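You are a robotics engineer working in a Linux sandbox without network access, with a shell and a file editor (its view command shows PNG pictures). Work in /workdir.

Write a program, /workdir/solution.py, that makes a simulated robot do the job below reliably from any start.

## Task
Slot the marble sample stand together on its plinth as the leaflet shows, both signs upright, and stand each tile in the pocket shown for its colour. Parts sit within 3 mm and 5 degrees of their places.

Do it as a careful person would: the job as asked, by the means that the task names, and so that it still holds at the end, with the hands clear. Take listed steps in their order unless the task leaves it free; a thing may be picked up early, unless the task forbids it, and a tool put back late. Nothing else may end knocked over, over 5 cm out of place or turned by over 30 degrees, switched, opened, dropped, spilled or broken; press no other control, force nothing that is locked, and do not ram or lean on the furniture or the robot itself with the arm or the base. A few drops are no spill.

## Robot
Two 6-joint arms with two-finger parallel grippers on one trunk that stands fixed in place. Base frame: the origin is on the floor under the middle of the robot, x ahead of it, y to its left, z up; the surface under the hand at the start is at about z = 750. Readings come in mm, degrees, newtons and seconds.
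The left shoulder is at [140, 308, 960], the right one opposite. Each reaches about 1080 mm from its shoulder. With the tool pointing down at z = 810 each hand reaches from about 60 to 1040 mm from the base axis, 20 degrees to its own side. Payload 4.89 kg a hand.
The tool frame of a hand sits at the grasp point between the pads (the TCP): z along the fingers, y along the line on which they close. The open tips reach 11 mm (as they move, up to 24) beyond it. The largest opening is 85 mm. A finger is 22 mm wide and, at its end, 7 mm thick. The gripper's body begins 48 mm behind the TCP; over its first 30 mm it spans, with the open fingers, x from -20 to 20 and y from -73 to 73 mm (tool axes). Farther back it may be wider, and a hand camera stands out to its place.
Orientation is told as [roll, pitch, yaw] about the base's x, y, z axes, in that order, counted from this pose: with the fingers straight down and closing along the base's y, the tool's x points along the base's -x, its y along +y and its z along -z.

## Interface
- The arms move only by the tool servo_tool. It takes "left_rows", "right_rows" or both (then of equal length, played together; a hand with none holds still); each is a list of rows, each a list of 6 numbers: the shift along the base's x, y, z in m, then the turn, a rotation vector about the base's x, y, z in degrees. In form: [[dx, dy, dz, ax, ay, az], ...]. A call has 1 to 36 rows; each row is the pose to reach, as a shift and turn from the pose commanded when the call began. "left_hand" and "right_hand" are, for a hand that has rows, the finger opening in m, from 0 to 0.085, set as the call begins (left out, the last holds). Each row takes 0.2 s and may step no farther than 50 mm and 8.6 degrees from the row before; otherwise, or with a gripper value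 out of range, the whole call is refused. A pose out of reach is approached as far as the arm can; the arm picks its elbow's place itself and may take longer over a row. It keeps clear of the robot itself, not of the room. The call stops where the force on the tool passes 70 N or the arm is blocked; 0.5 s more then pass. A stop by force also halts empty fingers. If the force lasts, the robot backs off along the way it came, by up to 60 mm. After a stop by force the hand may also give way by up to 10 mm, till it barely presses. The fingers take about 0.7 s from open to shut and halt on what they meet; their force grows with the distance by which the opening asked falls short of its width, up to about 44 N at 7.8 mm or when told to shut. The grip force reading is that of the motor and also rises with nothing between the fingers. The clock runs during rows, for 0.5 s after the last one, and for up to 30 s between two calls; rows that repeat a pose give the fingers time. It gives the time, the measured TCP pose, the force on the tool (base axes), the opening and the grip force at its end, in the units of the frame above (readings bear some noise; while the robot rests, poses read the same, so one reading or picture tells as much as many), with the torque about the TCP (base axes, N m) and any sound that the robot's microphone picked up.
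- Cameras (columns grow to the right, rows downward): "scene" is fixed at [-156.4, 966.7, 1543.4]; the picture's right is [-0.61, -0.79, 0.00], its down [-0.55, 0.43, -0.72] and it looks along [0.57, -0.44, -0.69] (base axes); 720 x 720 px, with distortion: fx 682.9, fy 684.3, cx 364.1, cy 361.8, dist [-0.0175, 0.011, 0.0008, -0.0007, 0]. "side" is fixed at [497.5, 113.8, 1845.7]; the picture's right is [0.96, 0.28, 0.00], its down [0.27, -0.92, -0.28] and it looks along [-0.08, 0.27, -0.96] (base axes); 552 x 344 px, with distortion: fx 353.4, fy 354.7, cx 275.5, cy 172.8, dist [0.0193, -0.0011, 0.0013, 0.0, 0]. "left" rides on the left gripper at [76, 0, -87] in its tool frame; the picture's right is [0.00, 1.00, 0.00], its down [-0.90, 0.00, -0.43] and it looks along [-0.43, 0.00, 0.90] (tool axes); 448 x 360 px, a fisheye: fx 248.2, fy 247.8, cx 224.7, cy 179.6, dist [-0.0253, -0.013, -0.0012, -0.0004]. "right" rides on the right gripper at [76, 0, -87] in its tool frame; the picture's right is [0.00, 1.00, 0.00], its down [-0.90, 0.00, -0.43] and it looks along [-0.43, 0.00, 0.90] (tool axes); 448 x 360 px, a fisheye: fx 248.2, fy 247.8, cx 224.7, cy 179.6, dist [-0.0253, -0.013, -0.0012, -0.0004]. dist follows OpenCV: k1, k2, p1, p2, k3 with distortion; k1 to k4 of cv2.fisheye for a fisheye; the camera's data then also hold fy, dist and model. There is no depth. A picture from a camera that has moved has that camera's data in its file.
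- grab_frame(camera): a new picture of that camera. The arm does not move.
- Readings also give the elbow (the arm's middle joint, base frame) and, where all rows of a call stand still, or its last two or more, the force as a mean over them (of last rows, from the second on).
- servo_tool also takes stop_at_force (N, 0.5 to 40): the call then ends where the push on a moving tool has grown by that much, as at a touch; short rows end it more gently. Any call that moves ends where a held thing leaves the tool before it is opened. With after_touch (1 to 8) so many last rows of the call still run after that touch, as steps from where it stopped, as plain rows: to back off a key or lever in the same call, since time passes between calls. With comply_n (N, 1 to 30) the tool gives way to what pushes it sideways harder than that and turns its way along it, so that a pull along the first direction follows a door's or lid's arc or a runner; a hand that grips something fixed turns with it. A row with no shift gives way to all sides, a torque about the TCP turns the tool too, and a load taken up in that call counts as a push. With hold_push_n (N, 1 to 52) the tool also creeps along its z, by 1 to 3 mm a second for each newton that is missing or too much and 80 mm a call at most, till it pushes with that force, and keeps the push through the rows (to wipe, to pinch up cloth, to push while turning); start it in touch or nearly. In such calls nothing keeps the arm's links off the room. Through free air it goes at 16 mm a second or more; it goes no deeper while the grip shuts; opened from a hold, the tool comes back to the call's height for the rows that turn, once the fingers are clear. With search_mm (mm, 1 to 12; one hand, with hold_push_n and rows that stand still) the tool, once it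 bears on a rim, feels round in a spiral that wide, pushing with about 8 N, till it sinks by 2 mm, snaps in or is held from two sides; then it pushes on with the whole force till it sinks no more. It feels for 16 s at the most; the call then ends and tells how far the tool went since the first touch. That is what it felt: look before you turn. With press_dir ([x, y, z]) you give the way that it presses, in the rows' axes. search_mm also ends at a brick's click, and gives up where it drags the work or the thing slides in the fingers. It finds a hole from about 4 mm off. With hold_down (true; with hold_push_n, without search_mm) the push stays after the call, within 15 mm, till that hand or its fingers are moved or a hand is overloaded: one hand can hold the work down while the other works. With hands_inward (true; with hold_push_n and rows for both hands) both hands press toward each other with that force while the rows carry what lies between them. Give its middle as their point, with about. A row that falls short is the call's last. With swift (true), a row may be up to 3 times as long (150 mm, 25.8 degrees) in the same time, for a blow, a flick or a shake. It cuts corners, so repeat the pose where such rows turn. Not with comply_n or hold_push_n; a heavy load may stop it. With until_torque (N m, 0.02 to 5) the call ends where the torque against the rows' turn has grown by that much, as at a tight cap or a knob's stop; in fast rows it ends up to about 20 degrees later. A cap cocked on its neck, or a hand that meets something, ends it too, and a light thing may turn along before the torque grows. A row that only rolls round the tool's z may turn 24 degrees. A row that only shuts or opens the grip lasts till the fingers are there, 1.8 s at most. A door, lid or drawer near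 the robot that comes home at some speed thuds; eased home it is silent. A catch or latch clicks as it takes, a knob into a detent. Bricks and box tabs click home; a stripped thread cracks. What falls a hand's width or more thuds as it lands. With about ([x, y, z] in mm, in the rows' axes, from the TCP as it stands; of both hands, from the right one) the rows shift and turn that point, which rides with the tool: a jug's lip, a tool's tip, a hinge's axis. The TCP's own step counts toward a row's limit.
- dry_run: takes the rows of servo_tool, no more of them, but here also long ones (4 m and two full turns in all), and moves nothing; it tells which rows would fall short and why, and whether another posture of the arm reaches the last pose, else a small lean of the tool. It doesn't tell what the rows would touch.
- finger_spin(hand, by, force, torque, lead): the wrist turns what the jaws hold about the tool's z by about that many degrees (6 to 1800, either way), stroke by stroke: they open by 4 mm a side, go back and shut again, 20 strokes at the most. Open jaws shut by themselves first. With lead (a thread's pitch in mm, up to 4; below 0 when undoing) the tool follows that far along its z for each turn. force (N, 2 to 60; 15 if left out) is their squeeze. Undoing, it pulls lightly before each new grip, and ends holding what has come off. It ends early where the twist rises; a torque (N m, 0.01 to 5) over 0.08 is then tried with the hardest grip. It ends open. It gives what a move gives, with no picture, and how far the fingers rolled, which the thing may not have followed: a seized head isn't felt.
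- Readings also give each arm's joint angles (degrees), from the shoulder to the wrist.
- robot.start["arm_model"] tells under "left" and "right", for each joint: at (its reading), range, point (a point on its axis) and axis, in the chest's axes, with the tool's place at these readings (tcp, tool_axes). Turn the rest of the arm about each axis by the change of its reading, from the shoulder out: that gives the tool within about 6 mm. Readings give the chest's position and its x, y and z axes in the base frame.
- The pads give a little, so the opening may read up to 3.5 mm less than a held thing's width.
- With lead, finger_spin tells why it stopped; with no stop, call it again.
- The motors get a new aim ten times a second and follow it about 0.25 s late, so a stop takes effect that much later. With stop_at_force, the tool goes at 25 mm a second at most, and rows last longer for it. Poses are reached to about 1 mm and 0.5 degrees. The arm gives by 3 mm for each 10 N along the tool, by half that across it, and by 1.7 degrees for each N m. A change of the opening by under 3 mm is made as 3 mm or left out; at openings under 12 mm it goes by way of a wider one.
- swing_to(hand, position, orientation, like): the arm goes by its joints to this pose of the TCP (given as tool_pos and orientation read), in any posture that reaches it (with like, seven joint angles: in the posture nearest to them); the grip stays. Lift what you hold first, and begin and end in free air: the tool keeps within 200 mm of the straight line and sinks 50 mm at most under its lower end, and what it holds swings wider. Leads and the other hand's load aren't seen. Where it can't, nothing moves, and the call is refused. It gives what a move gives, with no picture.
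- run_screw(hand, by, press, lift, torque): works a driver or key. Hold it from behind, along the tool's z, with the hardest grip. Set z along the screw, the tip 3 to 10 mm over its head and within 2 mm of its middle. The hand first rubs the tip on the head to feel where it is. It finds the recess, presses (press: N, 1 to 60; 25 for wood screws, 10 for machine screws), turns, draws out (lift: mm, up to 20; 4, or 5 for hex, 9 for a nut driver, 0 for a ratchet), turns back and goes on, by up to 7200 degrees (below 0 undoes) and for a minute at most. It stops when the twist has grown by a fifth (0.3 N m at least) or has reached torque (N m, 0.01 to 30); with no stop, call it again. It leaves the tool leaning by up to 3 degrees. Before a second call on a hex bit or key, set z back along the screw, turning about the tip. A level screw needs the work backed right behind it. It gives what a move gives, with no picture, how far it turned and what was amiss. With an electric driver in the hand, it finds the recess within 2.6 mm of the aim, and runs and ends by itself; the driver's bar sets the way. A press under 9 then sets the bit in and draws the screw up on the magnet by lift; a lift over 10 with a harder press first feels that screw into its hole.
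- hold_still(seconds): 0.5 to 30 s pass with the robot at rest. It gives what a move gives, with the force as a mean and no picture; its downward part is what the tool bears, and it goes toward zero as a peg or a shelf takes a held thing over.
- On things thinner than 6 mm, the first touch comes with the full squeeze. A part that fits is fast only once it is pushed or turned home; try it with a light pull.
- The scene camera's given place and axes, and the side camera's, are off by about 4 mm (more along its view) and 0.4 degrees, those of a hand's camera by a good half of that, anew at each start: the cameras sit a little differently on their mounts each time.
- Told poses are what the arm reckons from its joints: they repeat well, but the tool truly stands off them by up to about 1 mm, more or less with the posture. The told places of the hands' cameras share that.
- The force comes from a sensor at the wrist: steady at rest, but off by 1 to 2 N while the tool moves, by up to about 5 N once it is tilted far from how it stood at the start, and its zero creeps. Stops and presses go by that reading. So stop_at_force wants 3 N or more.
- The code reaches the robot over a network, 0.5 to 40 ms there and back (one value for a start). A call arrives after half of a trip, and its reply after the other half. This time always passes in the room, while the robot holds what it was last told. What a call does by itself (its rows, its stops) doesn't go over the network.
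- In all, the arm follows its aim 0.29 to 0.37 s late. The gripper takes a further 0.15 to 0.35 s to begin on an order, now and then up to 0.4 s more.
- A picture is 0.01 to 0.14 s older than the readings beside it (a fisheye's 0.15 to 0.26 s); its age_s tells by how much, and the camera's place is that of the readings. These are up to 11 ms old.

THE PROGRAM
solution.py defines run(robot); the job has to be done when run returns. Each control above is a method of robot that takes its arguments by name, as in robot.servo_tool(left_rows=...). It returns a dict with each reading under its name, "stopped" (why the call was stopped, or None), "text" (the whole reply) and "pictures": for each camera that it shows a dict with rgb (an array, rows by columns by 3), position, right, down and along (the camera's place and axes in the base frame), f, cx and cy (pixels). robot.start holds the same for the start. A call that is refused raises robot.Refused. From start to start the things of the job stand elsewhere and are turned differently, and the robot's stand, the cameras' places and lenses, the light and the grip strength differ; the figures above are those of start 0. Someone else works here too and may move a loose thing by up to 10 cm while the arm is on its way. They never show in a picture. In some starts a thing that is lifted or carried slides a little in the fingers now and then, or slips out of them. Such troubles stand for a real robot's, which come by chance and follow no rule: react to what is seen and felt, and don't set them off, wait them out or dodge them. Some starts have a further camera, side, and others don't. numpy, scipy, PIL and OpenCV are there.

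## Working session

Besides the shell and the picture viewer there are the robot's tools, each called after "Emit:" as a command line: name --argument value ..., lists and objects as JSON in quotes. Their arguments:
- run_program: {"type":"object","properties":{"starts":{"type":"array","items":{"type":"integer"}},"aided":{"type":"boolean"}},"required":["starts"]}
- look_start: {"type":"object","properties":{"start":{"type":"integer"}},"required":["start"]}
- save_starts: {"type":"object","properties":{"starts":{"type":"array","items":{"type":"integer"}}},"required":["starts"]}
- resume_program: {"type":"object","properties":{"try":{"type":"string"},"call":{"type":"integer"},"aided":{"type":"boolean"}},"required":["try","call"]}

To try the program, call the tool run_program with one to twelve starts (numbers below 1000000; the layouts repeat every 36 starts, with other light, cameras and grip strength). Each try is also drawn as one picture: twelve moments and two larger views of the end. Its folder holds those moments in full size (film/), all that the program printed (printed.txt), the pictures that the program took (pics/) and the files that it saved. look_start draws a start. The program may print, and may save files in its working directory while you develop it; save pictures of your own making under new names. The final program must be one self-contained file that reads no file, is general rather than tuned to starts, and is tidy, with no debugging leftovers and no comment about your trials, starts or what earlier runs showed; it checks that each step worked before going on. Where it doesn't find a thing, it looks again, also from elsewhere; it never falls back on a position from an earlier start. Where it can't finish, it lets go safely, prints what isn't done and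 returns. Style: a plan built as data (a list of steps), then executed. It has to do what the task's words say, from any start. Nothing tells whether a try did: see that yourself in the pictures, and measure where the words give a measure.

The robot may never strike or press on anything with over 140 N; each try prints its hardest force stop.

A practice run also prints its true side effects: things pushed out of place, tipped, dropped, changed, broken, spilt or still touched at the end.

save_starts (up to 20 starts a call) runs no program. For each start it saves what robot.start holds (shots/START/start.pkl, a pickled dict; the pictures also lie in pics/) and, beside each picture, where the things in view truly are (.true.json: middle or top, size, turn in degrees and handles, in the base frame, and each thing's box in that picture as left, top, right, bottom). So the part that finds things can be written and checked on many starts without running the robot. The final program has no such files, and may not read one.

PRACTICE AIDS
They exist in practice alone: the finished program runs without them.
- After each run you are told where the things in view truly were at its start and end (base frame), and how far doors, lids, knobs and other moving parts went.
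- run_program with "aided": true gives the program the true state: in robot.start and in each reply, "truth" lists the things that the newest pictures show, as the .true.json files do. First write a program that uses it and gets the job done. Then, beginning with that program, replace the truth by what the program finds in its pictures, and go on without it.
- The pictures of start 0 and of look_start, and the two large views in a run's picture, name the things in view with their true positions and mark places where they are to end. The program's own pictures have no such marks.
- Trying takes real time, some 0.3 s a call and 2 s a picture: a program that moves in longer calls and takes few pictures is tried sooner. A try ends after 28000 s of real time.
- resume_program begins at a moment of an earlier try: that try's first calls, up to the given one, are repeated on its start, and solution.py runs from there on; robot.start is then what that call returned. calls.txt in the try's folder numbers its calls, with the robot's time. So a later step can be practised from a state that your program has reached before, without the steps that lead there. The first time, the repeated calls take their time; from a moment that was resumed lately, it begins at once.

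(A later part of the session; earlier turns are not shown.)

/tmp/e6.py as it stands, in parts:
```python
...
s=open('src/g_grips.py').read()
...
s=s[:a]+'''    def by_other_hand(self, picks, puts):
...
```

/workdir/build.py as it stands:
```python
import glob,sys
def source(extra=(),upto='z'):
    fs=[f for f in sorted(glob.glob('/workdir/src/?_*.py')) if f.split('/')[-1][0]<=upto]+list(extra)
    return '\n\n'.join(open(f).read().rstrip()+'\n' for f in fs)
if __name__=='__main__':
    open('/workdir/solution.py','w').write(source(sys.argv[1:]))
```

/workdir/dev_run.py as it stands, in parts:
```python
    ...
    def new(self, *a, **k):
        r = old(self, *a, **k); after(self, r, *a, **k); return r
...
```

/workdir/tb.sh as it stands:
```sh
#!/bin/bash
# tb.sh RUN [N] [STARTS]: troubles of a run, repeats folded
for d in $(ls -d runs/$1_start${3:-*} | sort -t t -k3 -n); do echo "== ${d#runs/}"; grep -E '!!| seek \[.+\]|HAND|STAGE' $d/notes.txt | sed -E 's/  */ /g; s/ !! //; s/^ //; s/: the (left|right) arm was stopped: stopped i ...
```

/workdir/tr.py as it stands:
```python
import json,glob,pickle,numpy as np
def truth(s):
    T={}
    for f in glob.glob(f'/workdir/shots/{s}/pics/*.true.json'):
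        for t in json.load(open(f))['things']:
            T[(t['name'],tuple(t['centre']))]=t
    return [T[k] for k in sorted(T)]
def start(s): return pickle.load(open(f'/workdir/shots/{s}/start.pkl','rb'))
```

```bash
cd /workdir; ls runs/025_start41 | head; ls runs/025_start41/pics | wc -l; head -c 1500 runs/025_start41/printed.txt; head -60 runs/025_start41/calls.txt | cut -c1-110; ./tb.sh 025 25 '4[57]'
```

```text
calls.txt
film
film.png
pics
printed.txt
solution.py
1972
1 2.4 s servo_tool
2 5.2 s servo_tool
3 5.2 s grab_frame
4 8.7 s servo_tool
5 10.9 s servo_tool
6 10.9 s grab_frame
7 15.0 s servo_tool
8 15.0 s grab_frame
9 17.9 s servo_tool
10 17.9 s grab_frame
11 21.3 s servo_tool
12 24.4 s servo_tool
13 27.8 s servo_tool
14 27.8 s grab_frame
15 31.3 s servo_tool
16 33.5 s servo_tool
17 33.5 s grab_frame
18 37.5 s servo_tool
19 37.5 s grab_frame
20 40.8 s servo_tool
21 44.2 s servo_tool
22 44.2 s grab_frame
23 73.7 s servo_tool
24 73.7 s grab_frame
25 75.5 s servo_tool
26 75.5 s grab_frame
27 87.0 s servo_tool
28 87.8 s servo_tool
29 90.1 s servo_tool
30 90.1 s grab_frame
31 93.5 s servo_tool
32 94.8 s servo_tool
33 94.8 s grab_frame
34 104.4 s servo_tool
35 104.4 s grab_frame
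36 106.4 s servo_tool
37 106.4 s grab_frame
38 116.7 s servo_tool
39 116.7 s grab_frame
40 120.1 s servo_tool
41 121.8 s servo_tool
42 121.8 s grab_frame
43 134.0 s servo_tool
44 134.0 s grab_frame
45 136.4 s servo_tool
46 136.4 s grab_frame
47 148.5 s servo_tool
48 150.4 s servo_tool
49 150.4 s grab_frame
50 153.8 s servo_tool
51 155.1 s servo_tool
52 155.1 s grab_frame
53 166.2 s servo_tool
54 166.2 s grab_frame
55 169.5 s servo_tool
56 172.9 s servo_tool
57 172.9 s grab_frame
58 189.3 s servo_tool
59 189.3 s grab_frame
60 192.8 s servo_tool
== 025_start45
[280s v38] middle rail: row 6 (left hand): held thing left tool
[308s v42] middle rail l STAGE c11.7 w25
[492s v70] orange tile: orange tile slid
[568s v83] purple tile: purple tile slid
[571s v83] purple tile: row 5 (right hand): held thing left tool
4x [590s v87] purple tile: no way is found to take purple tile
[639s v99] purple tile could not be fitted
[644s v99] Not done: purple tile, red tile, blue tile, green tile, white tile, yellow tile, pink til
== 025_start47
[690s v104] pink tile: row 16 (left hand): held thing left tool
[706s v108] pink tile l STAGE c9.8 w12
[776s v117] pink tile: pink tile slid
[780s v117] pink tile: row 7 (left hand): held thing left tool
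4x [802s v121] pink tile: no way is found to take pink tile
[860s v133] pink tile could not be fitted
[865s v133] Not done: pink tile
```

View /workdir/runs/025_start41/film.png

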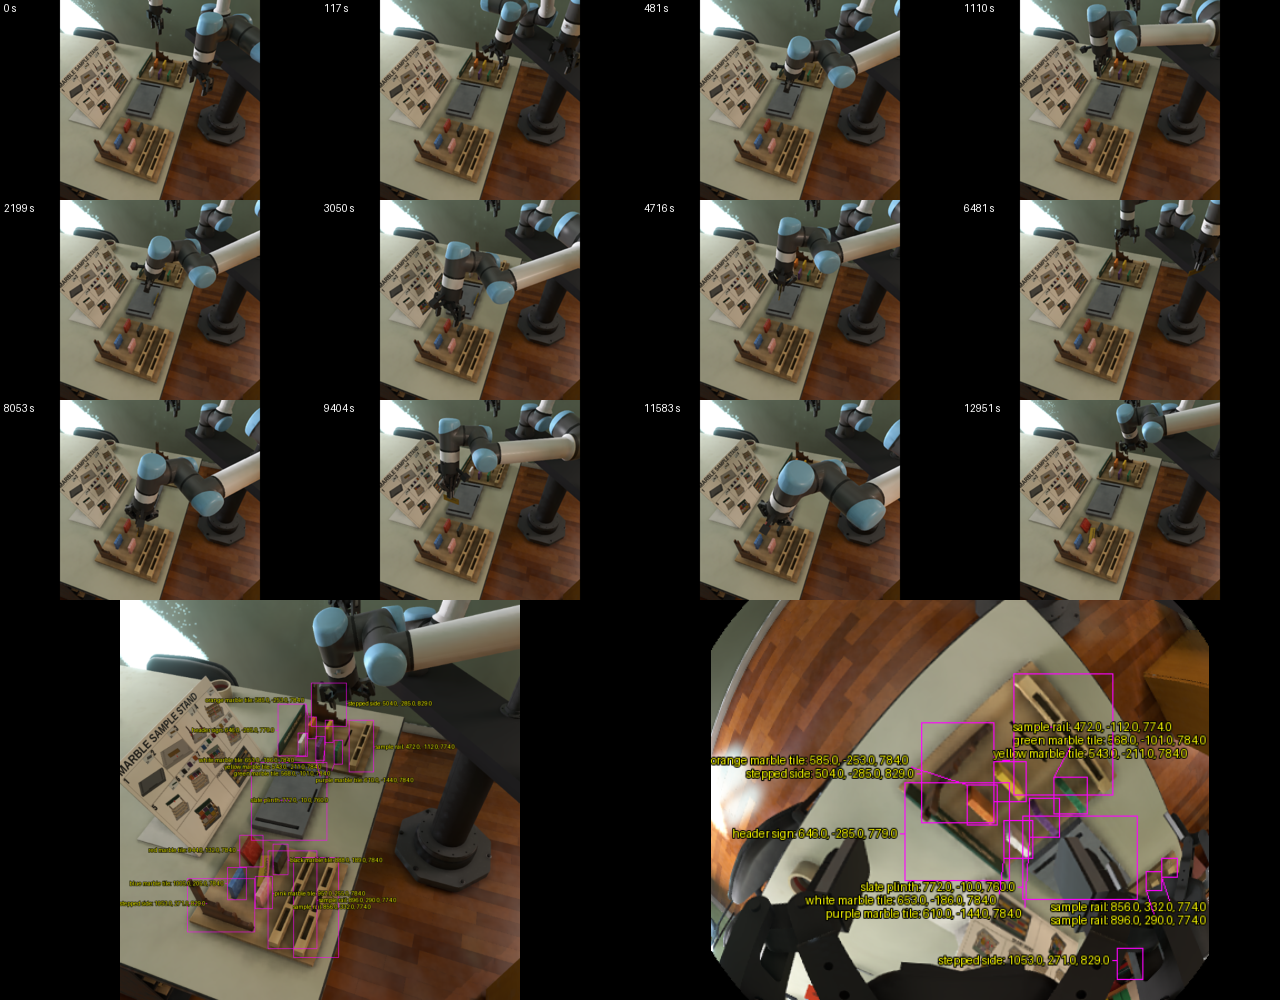

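```bash
cd /workdir && ls runs/025_start41/pics | head -8; cat runs/025_start41/pics/$(ls runs/025_start41/pics | grep json | sed -n 5p); cat runs/025_start41/printed.txt | head; awk '{print $4}' runs/025_start41/calls.txt | sed -n 1,400p | cut -c1 | tr -d '\n'; echo; cat > _sheet.py <<'E'
import sys,glob,numpy as np
from PIL import Image,ImageDraw
fs=sorted(glob.glob(f'runs/{sys.argv[1]}/pics/*.png'),key=lambda f:int(f.split('/')[-1].split('_')[0])); a,b=int(sys.argv[2]),int(sys.argv[3]); n=int(sys.argv[4]) if len(sys.argv)>4 else 6
fs=fs[a:b]; W,H=1792//n,1440//n; S=Image.new('RGB',(W*n,H*((len(fs)+n-1)//n)))
for k,f in enumerate(fs):
    im=Image.open(f).convert('RGB').resize((W,H)); ImageDraw.Draw(im).text((3,3),f'{a+k} '+f.split('/')[-1],fill='yellow'); S.paste(im,(k%n*W,k//n*H))
S.save('v/s.png')
E
python _sheet.py 025_start41 0 36
```

```text
000_left.json
000_left.png
000_right.json
000_right.png
000_scene.json
000_scene.png
000_side.json
000_side.png
{"position": [732.3, -15.4, 1176.7], "right": [0.6452, 0.7603, 0.0754], "down": [0.7268, -0.6411, 0.2465], "along": [0.2357, -0.1043, -0.9662], "f": 248.2, "cx": 224.7, "cy": 179.6, "fy": 247.8, "dist": [-0.0253, -0.013, -0.0012, -0.0004], "model": "fisheye", "age_s": 0.193}ssgssgsgsgsssgssgsgssgsgsgsssgssgsgsgsgssgsgsgssgssgsgssgsgssgsgsgssgsgsgssgssgsgsgsgsgssgssgsgsgsgsgsgsgsgsssgsgsssgsgsgssgssgsssgsgsgsgsgsgsgsgsgsgssgssgsgsgsgsgsgsgsgsgssgsgsgsssgsgssgssssgsgsgsgsgsgsgssgsgssgssgssgsgsgssgsgssgsgsgsgsgsgsgsgsgssgsgsgsgsgsgsgsgsgsgsgsssgssgsgsgsgsgsgsgsgsgsgsgsgssgssgsgssgssgsgssgsgsgsssgssgsgsgssgssgsgssgssgsgssssgsgsssgssssgsgsgsgsgsgsgssgssgsgsgsssgsgsgsgsgsg
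```

View /workdir/v/s.png

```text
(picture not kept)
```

```bash
cd /workdir && grep -n -A28 'purple tile . final' runs/025_start45/notes.txt | cut -c1-190 | head -50; echo; grep -A40 '706s.*pink tile l STAGE' runs/025_start47/notes.txt | cut -c1-190 | head -44
```

```text
187:[543s #282 v80] the purple tile r final c4.6 w54 drop8 tip (0.0 -3.0 48.0) way (-0.0 0.0 -1.0)
188-   [553s #286 v81] confirm 0.78 (0.1 0.3 0.1)(-0.0 0.0 -0.0) z4.1 tilt0.0 
189-   [555s #288 v82] confirm 0.81 (-0.2 0.1 0.1)(-0.0 -0.0 -0.2) z4.1 tilt0.0 
190-      [558s #290 v82] grip 44.0->53.9 F (-0.1 1.0 0.9) lag (0.3 -0.5 0.5)
191-   [560s #291 v82] held w53.9 F (0.1 0.6 -1.3)
192-   [568s #294 v83] in hand 0.61 (0.8 0.1 6.2)(-0.0 -0.3 -0.0)  
193-         [568s #294 v83] stand 0.87 (0.1 1.2 0.3)(-0.1 0.1 -0.0)
194-  !! [568s #294 v83] the purple tile: the purple tile has slid, or its place has moved
195:[570s #295 v83] the purple tile r final c1.3 w54 drop4 tip (0.1 -2.8 54.4) way (0.0 -0.0 -1.0)
196-   [571s #296] stopped: stopped in row 5 (right hand): the held thing left the tool; the commanded pose is now the measured one
197-  !! [571s #296 v83] the purple tile: the right arm was stopped: stopped in row 5 (right hand): the held thing left the tool; the commanded pose is now the measured one
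198-   [590s #306 v87] seek []
199-  !! [590s #306 v87] the purple tile: no way is found to take the purple tile
200-   [606s #314 v91] seek []
201-  !! [606s #314 v91] the purple tile: no way is found to take the purple tile
202-   [622s #322 v95] seek []
203-  !! [622s #322 v95] the purple tile: no way is found to take the purple tile
204-   [639s #331 v99] seek []
205-  !! [639s #331 v99] the purple tile: no way is found to take the purple tile
206-  !! [639s #331 v99] the purple tile could not be fitted
207-  !! [644s #332 v99] Not done: the purple tile, the red tile, the blue tile, the green tile, the white tile, the yellow tile, the pink tile

[706s #383 v108] the pink tile l STAGE c9.8 w12 drop0.0 tip (-12.0 0.0 30.0) way (0.7 0.0 0.7)
   [716s #386 v109] confirm 0.51 (0.1 0.3 0.2)(0.3 0.0 0.0) z13.6 tilt0.0 
   [717s #388 v110] confirm 0.49 (-0.0 0.2 -0.0)(-0.1 0.0 -0.0) z13.6 tilt0.0 
      [721s #390 v110] grip 2.0->12.0 F (0.3 -0.1 2.6) lag (0.2 0.1 -0.2)
   [723s #391 v110] held w12.0 F (0.0 0.0 0.0)
   [730s #394 v111] in hand 0.63 (-0.0 -0.0 -0.1)(0.0 0.0 -0.0)  
   [733s #396 v112] in hand 0.58 (0.0 0.0 0.0)(0.0 0.1 -0.0)  
   [736s #397] stopped: stopped in row 10 (left hand): the force on the tool changed by as much as was asked; the commanded pose now lies on the row's line, as far along as the tool got
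      [737s #398 v112] grip 36.0->36.0 F (1.3 0.8 1.1) lag (0.0 -0.1 0.1)
[753s #405 v114] the pink tile l final c4.8 w54 drop8 tip (-0.0 -3.0 48.0) way (-0.0 -0.0 -1.0)
   [761s #408 v115] confirm 0.70 (0.4 0.4 -0.1)(0.0 0.0 -0.1) z-0.0 tilt0.0 
   [763s #410 v116] confirm 0.74 (-0.2 -0.1 0.0)(-0.0 -0.0 -0.2) z0.0 tilt0.0 
      [766s #412 v116] grip 44.0->54.0 F (0.7 0.7 1.1) lag (0.1 0.3 -0.3)
   [768s #413 v116] held w54.0 F (0.3 0.5 -1.2)
   [776s #416 v117] in hand 0.75 (0.1 0.1 4.9)(-0.1 0.6 -0.0)  
         [776s #416 v117] stand 0.82 (-0.5 1.2 -0.6)(0.0 -0.0 0.0)
  !! [776s #416 v117] the pink tile: the pink tile has slid, or its place has moved
[778s #417 v117] the pink tile l final c1.9 w54 drop4 tip (0.1 -2.5 52.5) way (0.0 0.0 -1.0)
   [780s #418] stopped: stopped in row 7 (left hand): the held thing left the tool; the commanded pose is now the measured one
  !! [780s #418 v117] the pink tile: the left arm was stopped: stopped in row 7 (left hand): the held thing left the tool; the commanded pose is now the measured one
   [802s #429 v121] seek []
  !! [802s #429 v121] the pink tile: no way is found to take the pink tile
   [823s #439 v125] seek []
  !! [823s #439 v125] the pink tile: no way is found to take the pink tile
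   [840s #448 v129] seek []
  !! [840s #448 v129] the pink tile: no way is found to take the pink tile
   [860s #458 v133] seek []
  !! [860s #458 v133] the pink tile: no way is found to take the pink tile
  !! [860s #458 v133] the pink tile could not be fitted
  !! [865s #459 v133] Not done: the pink tile
```

```bash
cd /workdir && cat lib.py dev_log.py | head -70; cat _s.py | head -40; for r in 014 015 025; do for f in runs/${r}_start*/notes.txt; do awk -v f=$f '/ (final|STAGE) /{step=$0} /in hand/{if ($0 !~ /\(-?0\.[0-9] -?0\.[0-9] -?0\.[0-9]\)\(/) {s=step; sub(/.*\] /,"",s); sub(/ way.*/,"",s); l=$0; sub(/ERR.*/,"",l); print substr(f,6,11), s, l}} /!!.*held thing left/{s=step; sub(/.*\] /,"",s); sub(/ way.*/,"",s); match($0,/row [0-9]+/); print substr(f,6,11), s, $2, "DROP", substr($0,RSTART,RLENGTH)}' $f; done; done | sed -E 's/  +/ /g; s/the //; s/ #[0-9]+ v[0-9]+//' | grep -E 'tile' | cut -c1-140 | head -60
```

```text
import os; os.environ["OMP_NUM_THREADS"]=os.environ["OPENBLAS_NUM_THREADS"]="1"
import build,time,pickle,glob,sys,os
open('/tmp/sol_%d.py'%os.getpid(),'w').write(build.source())
exec(compile(build.source(),'/tmp/sol_%d.py'%os.getpid(),'exec'))
from show import sheet
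import tr
np.set_printoptions(precision=2,suppress=True,linewidth=200)
class FakeRobot:
    def __init__(s,st): s.start=st
def draw(im,view,kind,pose,sc=1,col=(0,255,0)):
    P=apply(pose,kind.shape.points); P=P[~hidden(blocks(kind.shape.boxes,pose),view.eye,P)]
    for q in (view.project(P)+.5)*sc-.5: cv2.circle(im,tuple(np.round(np.clip(q,-999,9999)*16).astype(int)),10,col,-1,cv2.LINE_AA,4)
def canvas(view,sc=1): return cv2.resize(np.clip(view.rgb,0,255).astype(np.uint8),None,fx=sc,fy=sc,interpolation=cv2.INTER_CUBIC)
def kind_of(name):
    for k,v in (('plinth',PLINTH),('side',SIDE),('rail',RAIL),('header',HEADER),('plate',PLATE)):
        if k in name: return v
    return TILES[name.split()[0]] if 'tile' in name else None
def load_survey(s,run='008'):
    st,pics=pickle.load(open(f'runs/{run}_start{s}/survey.pkl','rb')); w=World(FakeRobot(st)); V=[]
    for h,T,o,p,tag in pics:
        a=w.arms[h=='right']; a.pose=T; a.opening=o; v=View(p,a); v.tag=tag; v.hand=h; V.append(v)
    return w,V
def show_all(views,things,path='v/a.png',sc=1.6,cols=2):
    ims=[]
    for v in views:
        im=canvas(v,sc)
        for t,ch in outline(v,things).items():
            for q in (v.project(apply(t.pose,t.kind.shape.points[ch]))+.5)*sc-.5: cv2.circle(im,tuple(np.round(q*16).astype(int)),9,(0,255,255),-1,cv2.LINE_AA,4)
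        ims.append(im)
    sheet(ims,cols,path)
def calibrated_(s):
    w,V=load_survey(s); ov=[v for v in V if v.tag in('over','cal')]
    r=max(Finder(PLINTH,PLINTH.rests[0],ov,[750.],w.random).search(np.array([500,200,0]),1000),key=lambda x:x[0]); w.plinth.put(r[1])
    free={w.plinth:np.array([5,5,.3,.1,.1,3])}; w.plinth.local[2,3]=750
    for a in w.arms: free[a.camera]=np.array([2.5,2.5,2.5,.25,.25,.25])
    refine(V,[w.plinth],free); return w,V
def room(s):
    T={t['name']:np.array(t['centre'],float) for t in tr.truth(s)}
    a,b=T['red marble tile'],T['white marble tile']; ex=unit((b-a)*(1,1,0)); ey=np.cross(Z,ex)
    return frame((a+b)/2*(1,1,0)+750*Z,np.array([ex,ey,Z]).T)
def rect(v,T,xs,ys,res):
    x=np.arange(*xs,res); y=np.arange(ys[1],ys[0],-res)
    P=np.stack(np.broadcast_arrays(x[None],y[:,None],0.),-1); px=v.project(apply(T,P))
    return np.clip(v.colours(px)*v.framed(px)[...,None],0,255).astype(np.uint8)
def restore(w,state):
    every=[w.plinth,w.leaflet,*w.trays,*w.parts]; par={'plinth':w.plinth,'left':w.arms[0],'right':w.arms[1],None:None}
    for t,(l,p) in zip(every,state['things']): t.local=None if l is None else l.copy(); t.parent=par[p]
    for a,(c,b,cal,pose,aim,o) in zip(w.arms,state['arms']): a.camera.local=c.copy(); a.balance=b; a.calibrated=cal; a.pose=pose; a.aim=aim; a.opening=o
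def load(run,s):
    L=pickle.load(open(f'runs/{run:03d}_start{s}/log.pkl','rb')); w=World(FakeRobot(L['start'])); restore(w,L['end']); return w,L
def view_of(w,L,k,state=True):
    e=L['views'][k]; a=w.arms[e['hand']=='right']
    if state: restore(w,e['state'])
    a.pose=e['pose']; a.opening=e['opening']; return View(e['pic'],a)
def against_truth(w,s,T=None):
    T=T or tr.truth(s); o=[]
    for p in [w.plinth]+w.parts:
        if not p.known: o.append(p.name+' ?'); continue
        c=[x for x in T if kind_of(x['name']) is p.kind]
        if c:
            x=min(c,key=lambda x:np.linalg.norm(p.centre-x['centre'])); d=p.centre-x['centre']
            o.append(f"{p.name.split()[0]}({d[0]:.0f},{d[1]:.0f},{d[2]:.0f})"+(f"t{np.degrees(np.arccos(p.pose[2,2])):.0f}" if p.pose[2,2]<.9995 else ''))
    return ' '.join(o)
COLOURS=[['white','pink','yellow'],['red','green','blue'],['orange','purple','black']]
def describe(t,part,w):
    tool=t.target@t.hold; pick=part.pose@t.hold; I=inverse(w.plinth.pose)
    return (f"{t.arm.name[0]} {'final' if t.final else 'STAGE'} c{t.cost:.1f} w{t.width:.0f} tip{apply(inverse(part.kind.rests[0])@np.eye(4) if 0 else np.eye(4),apply(t.hold,(0,0,tip_reach(t.width)))).round().astype(int)} tilt{angle_between(pick[:3,2],-Z):.0f}/{angle_between(tool[:3,2],-Z):.0f} "
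            f"cam{(apply(I@tool,CAMERA_MOUNT[:3,3])-apply(I,t.target[:3,3])).round().astype(int)} drop{t.drop}")
def after(w,L,k):
    """view k with the world as it was fitted to it (the state stored with the next picture)"""
# _s.py RUN START... : replay of the survey on logged pictures
from lib import *
def errs(w,T):
    o=[]
    for p in [w.plinth]+w.parts:
        if not p.known: o.append(p.name+' ?'); continue
        c=[x for x in T if kind_of(x['name']) is p.kind]
        if c:
            x=min(c,key=lambda x:np.linalg.norm(p.centre-x['centre'])); d=(p.centre-x['centre'])@p.pose[:3,:3]
            if np.abs(d).max()>1.7: o.append(p.name.split()[0]+f1(d))
    return ' '.join(o+['tray ?' for t in w.trays if not t.known])
run=int(sys.argv[1])
for s in map(int,sys.argv[2:]):
    L=pickle.load(open(f'runs/{run:03d}_start{s}/log.pkl','rb')); w=World(FakeRobot(L['start'])); sc=Scout(w); it=iter(range(999)); w.random=np.random.default_rng(int(os.environ.get('SEED',0)))
    left=[k for k,e in enumerate(L['views']) if e['call']<=L['steps'][0]['call']]
    def inspect(target,distance,arms=None,**kw):
        def miss(k):
            e=L['views'][k]; T=e['pose']; return np.linalg.norm(apply(T,CAMERA_MOUNT[:3,3])+distance*T[:3,:3]@turn(-15*Y)@Z-target)+5*k+1000*bool(arms and e['hand']!=arms[0].name)
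        if not left: return None
        k=min(left,key=miss) if not (distance==430 and left[0]<4 and left[0]>1 and len(L['views'])and not w.leaflet.known) else left[0]; left.remove(k); next(it); return view_of(w,L,k,False)
    w.inspect=inspect; sc.seek=lambda spot: print('   SEEK',[p.name for p in w.parts if not p.known]); t0=time.time(); M=[]
    os_=sc.settle
    def settle(p,v): m=os_(p,v); M.append(m); return m
    sc.settle=settle
    try: sc.survey(); c=sc.read_leaflet()==COLOURS
    except Trouble as e: c=e
    lf=np.linalg.norm(w.leaflet.centre-load(run,s)[0].leaflet.centre)
    print(s,f'leaflet {lf:.0f}',f'{time.time()-t0:.0f}s',c,next(it),f'merit {min(M):.2f}/{np.median(M):.2f}',errs(w,L['start']['truth']),flush=True)
014_start1/ black tile l final c0.5 w54 drop0 tip (-0.0 -3.0 30.0) [397s] in hand 0.55 (-1.9 0.0 -2.2)(0.0 -0.8 -0.0) 
014_start1/ purple tile r final c4.6 w54 drop8 tip (0.0 -3.0 48.0) [414s DROP row 4
014_start1/ purple tile r final c4.6 w54 drop8 tip (0.0 -3.0 48.0) [414s DROP row 4
014_start1/ blue tile l final c1.3 w54 drop0 tip (0.0 3.0 30.0) [601s DROP row 5
014_start1/ blue tile l final c1.3 w54 drop0 tip (0.0 3.0 30.0) [601s DROP row 5
014_start1/ green tile r final c4.6 w54 drop8 tip (-0.0 -3.0 48.0) [669s DROP row 4
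014_start1/ green tile r final c4.6 w54 drop8 tip (-0.0 -3.0 48.0) [669s DROP row 4
014_start1/ green tile r final c4.6 w54 drop8 tip (-0.0 -3.0 48.0) [692s DROP row 4
014_start1/ green tile r final c4.6 w54 drop8 tip (-0.0 -3.0 48.0) [692s DROP row 4
014_start11 orange tile r final c2.7 w54 drop0 tip (-0.0 0.0 30.0) [391s] in hand 0.42 (-4.0 -0.1 -8.1)(0.0 5.8 -0.0) 
014_start11 orange tile r final c4.7 w54 drop0 tip (0.0 2.1 22.1) [408s] in hand 0.45 (2.7 -0.0 -1.3)(-0.0 8.6 0.0) 
014_start11 orange tile r final c4.6 w54 drop0 tip (0.0 -3.6 20.5) [413s] in hand 0.36 (6.0 -0.0 1.9)(-0.0 2.7 0.0) 
014_start11 orange tile r final c3.1 w54 drop0 tip (0.0 -10.5 22.7) [416s] in hand 0.36 (5.7 -0.0 -2.8)(-0.0 4.7 -0.0) 
014_start11 orange tile r final c3.1 w54 drop0 tip (0.0 -18.1 20.8) [419s] in hand 0.40 (3.9 0.0 -3.2)(-0.0 7.5 0.1) 
014_start11 orange tile r final c4.4 w54 drop0 tip (-0.0 -25.3 19.3) [422s] in hand 0.30 (0.8 -0.0 -6.4)(-0.0 9.0 0.0) 
014_start14 yellow tile l final c0.2 w54 drop0 tip (0.0 -3.0 30.0) [550s] in hand 0.84 (-0.8 0.2 1.3)(-0.1 0.4 -0.0) 
014_start14 pink tile l final c4.6 w54 drop8 tip (-0.0 -3.0 48.0) [591s] in hand 0.80 (-1.4 0.1 0.8)(-0.1 3.2 -0.0) 
014_start2/ orange tile l final c2.0 w54 drop0 tip (-0.0 3.0 30.0) [590s] in hand 0.88 (1.4 0.1 0.7)(-0.0 1.1 0.1) 
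014_start2/ black tile l final c1.6 w54 drop0 tip (-0.0 -3.0 30.0) [621s] in hand 0.63 (1.3 0.1 3.5)(-0.1 1.1 0.0) 
014_start2/ purple tile l final c7.6 w54 drop8 tip (0.0 -3.0 48.0) [653s] in hand 0.69 (-0.0 0.1 5.5)(-0.0 -0.5 -0.0) 
014_start2/ purple tile l final c4.8 w54 drop4 tip (-0.1 -2.6 53.6) [664s] in hand 0.45 (5.5 0.0 4.1)(-0.0 -2.3 -0.0) 
014_start2/ green tile l final c7.6 w54 drop8 tip (0.0 -3.0 48.0) [758s] in hand 0.66 (1.1 0.0 -0.3)(0.0 -2.5 -0.0) 
014_start2/ yellow tile l final c1.6 w54 drop0 tip (-0.0 -3.0 30.0) [810s] in hand 0.86 (-0.5 0.2 1.0)(-0.1 0.9 0.1) 
014_start2/ pink tile l final c7.6 w54 drop8 tip (-0.0 -3.0 48.0) [842s] in hand 0.58 (1.0 0.1 -1.4)(-0.0 -3.4 -0.1) 
014_start2/ pink tile l STAGE c8.0 w54 drop0 tip (-0.1 -2.2 46.7) [888s] in hand 0.58 (-2.8 -0.1 0.4)(0.1 14.0 0.0) 
014_start26 red tile l final c0.2 w54 drop0 tip (-0.0 0.0 30.0) [447s] in hand 0.51 (3.4 0.1 13.1)(-0.1 0.9 0.0) 
014_start26 red tile l final c0.0 w54 drop0 tip (0.1 1.5 43.0) [450s] in hand 0.82 (-0.7 0.1 1.0)(-0.1 -1.0 0.0) 
014_start26 yellow tile l final c0.2 w54 drop0 tip (0.0 -3.0 30.0) [581s] in hand 0.74 (0.8 0.1 9.6)(-0.0 0.2 -0.1) 
014_start30 red tile l final c4.6 w54 drop0 tip (-0.0 -3.0 30.0) [525s] in hand 0.31 (0.3 0.0 -6.4)(-0.0 0.0 0.0) 
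014_start30 red tile l final c3.5 w54 drop0 tip (0.0 -4.2 23.0) [530s] in hand 0.28 (-4.9 -0.0 -5.5)(-0.0 -0.5 0.0) 
014_start30 red tile l final c5.2 w54 drop8 tip (-0.0 -0.1 17.3) [619s] in hand 0.17 (-4.0 -0.0 -3.9)(-0.0 -2.0 0.0) 
014_start30 red tile l STAGE c0.6 w54 drop0 tip (-0.0 4.1 13.0) [630s] in hand 0.37 (6.3 0.0 8.1)(-0.0 2.5 0.0) 
014_start30 red tile l final c4.9 w54 drop4 tip (-0.0 -2.0 21.9) [634s DROP row 10
014_start30 red tile l final c4.9 w54 drop4 tip (-0.0 -2.0 21.9) [634s DROP row 10
014_start30 red tile r final c5.4 w54 drop0 tip (-0.0 -3.0 30.0) [697s] in hand 0.76 (1.4 0.1 -1.8)(-0.0 1.3 0.1) 
014_start30 blue tile l STAGE c1.9 w54 drop0 tip (0.0 3.0 30.0) [722s] in hand 0.72 (3.9 -0.0 5.5)(0.0 -0.0 -0.0) 
014_start30 green tile r final c4.6 w54 drop8 tip (0.0 -3.0 48.0) [785s] in hand 0.68 (0.3 0.1 2.8)(-0.0 0.1 -0.0) 
014_start30 white tile r final c0.2 w54 drop0 tip (0.0 -3.0 30.0) [817s] in hand 0.73 (-1.2 0.0 2.0)(0.0 1.4 -0.0) 
014_start30 yellow tile r final c0.2 w54 drop0 tip (0.0 -3.0 30.0) [853s] in hand 0.74 (-1.6 0.0 1.5)(0.0 -1.3 -0.1) 
014_start30 pink tile r final c4.6 w54 drop8 tip (-0.0 -3.0 48.0) [910s] in hand 0.73 (-0.7 0.2 7.7)(-0.2 -0.0 -0.1) 
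014_start7/ orange tile l final c0.4 w54 drop0 tip (-0.0 -3.0 30.0) [415s] in hand 0.73 (1.6 0.1 6.4)(-0.0 -0.6 -0.0) 
014_start7/ purple tile l final c4.6 w54 drop8 tip (-0.0 -3.0 48.0) [471s DROP row 10
014_start7/ purple tile l final c4.6 w54 drop8 tip (-0.0 -3.0 48.0) [471s DROP row 10
014_start7/ purple tile l STAGE c10.3 w54 drop0 tip (0.0 0.0 36.0) [495s] in hand 0.78 (-1.9 -0.0 2.3)(0.0 3.5 -0.1) 
014_start7/ red tile l final c0.2 w54 drop0 tip (-0.0 0.0 30.0) [552s DROP row 13
014_start7/ red tile l final c0.2 w54 drop0 tip (-0.0 0.0 30.0) [552s DROP row 13
014_start9/ orange tile r final c0.4 w54 drop0 tip (0.0 -3.0 30.0) [385s] in hand 0.75 (0.3 0.0 5.9)(0.0 -0.0 -0.0) 
014_start9/ blue tile l final c2.1 w54 drop0 tip (-0.0 3.0 30.0) [502s] in hand 0.66 (1.2 0.1 0.8)(0.0 -3.5 -0.1) 
014_start9/ blue tile l final c2.1 w54 drop0 tip (-0.0 3.0 30.0) [504s] in hand 0.64 (-2.3 0.2 -0.2)(-0.1 6.3 0.0) 
014_start9/ white tile r final c0.2 w54 drop0 tip (0.0 -3.0 30.0) [580s] in hand 0.84 (-0.0 -0.0 6.0)(0.0 0.6 -0.0) 
014_start9/ yellow tile r final c0.2 w54 drop0 tip (-0.0 -3.0 30.0) [616s] in hand 0.79 (0.1 0.0 9.6)(0.0 0.4 -0.0) 
015_start13 blue tile l final c2.2 w54 drop0 tip (0.0 3.0 30.0) [551s] in hand 0.59 (1.0 -0.1 0.0)(0.0 -4.7 -0.0) 
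015_start15 black tile l final c0.4 w54 drop0 tip (-0.0 -3.0 30.0) [415s] in hand 0.60 (-0.1 0.1 4.0)(-0.1 3.3 -0.0) 
015_start15 purple tile l final c4.6 w54 drop8 tip (-0.0 -3.0 48.0) [488s] in hand 0.72 (0.8 0.0 1.8)(-0.1 -0.3 0.0) 
015_start15 blue tile l final c0.2 w54 drop0 tip (0.0 0.0 30.0) [564s] in hand 0.76 (0.3 0.2 7.6)(-0.0 2.3 -0.0) 
015_start15 green tile l final c4.6 w54 drop8 tip (-0.0 -3.0 48.0) [592s DROP row 4
015_start15 pink tile l final c4.6 w54 drop8 tip (-0.0 -3.0 48.0) [711s DROP row 14
015_start16 white tile l final c0.4 w54 drop0 tip (0.0 -3.0 30.0) [602s] in hand 0.82 (0.0 -0.1 1.3)(0.0 0.3 0.1) 
015_start22 blue tile l final c0.2 w54 drop0 tip (-0.0 0.0 30.0) [549s] in hand 0.79 (-0.3 0.1 3.1)(-0.1 0.5 -0.0) 
015_start22 green tile l final c4.6 w54 drop8 tip (0.0 3.0 48.0) [579s] in hand 0.69 (0.1 0.1 5.4)(-0.0 1.3 -0.0) 
```

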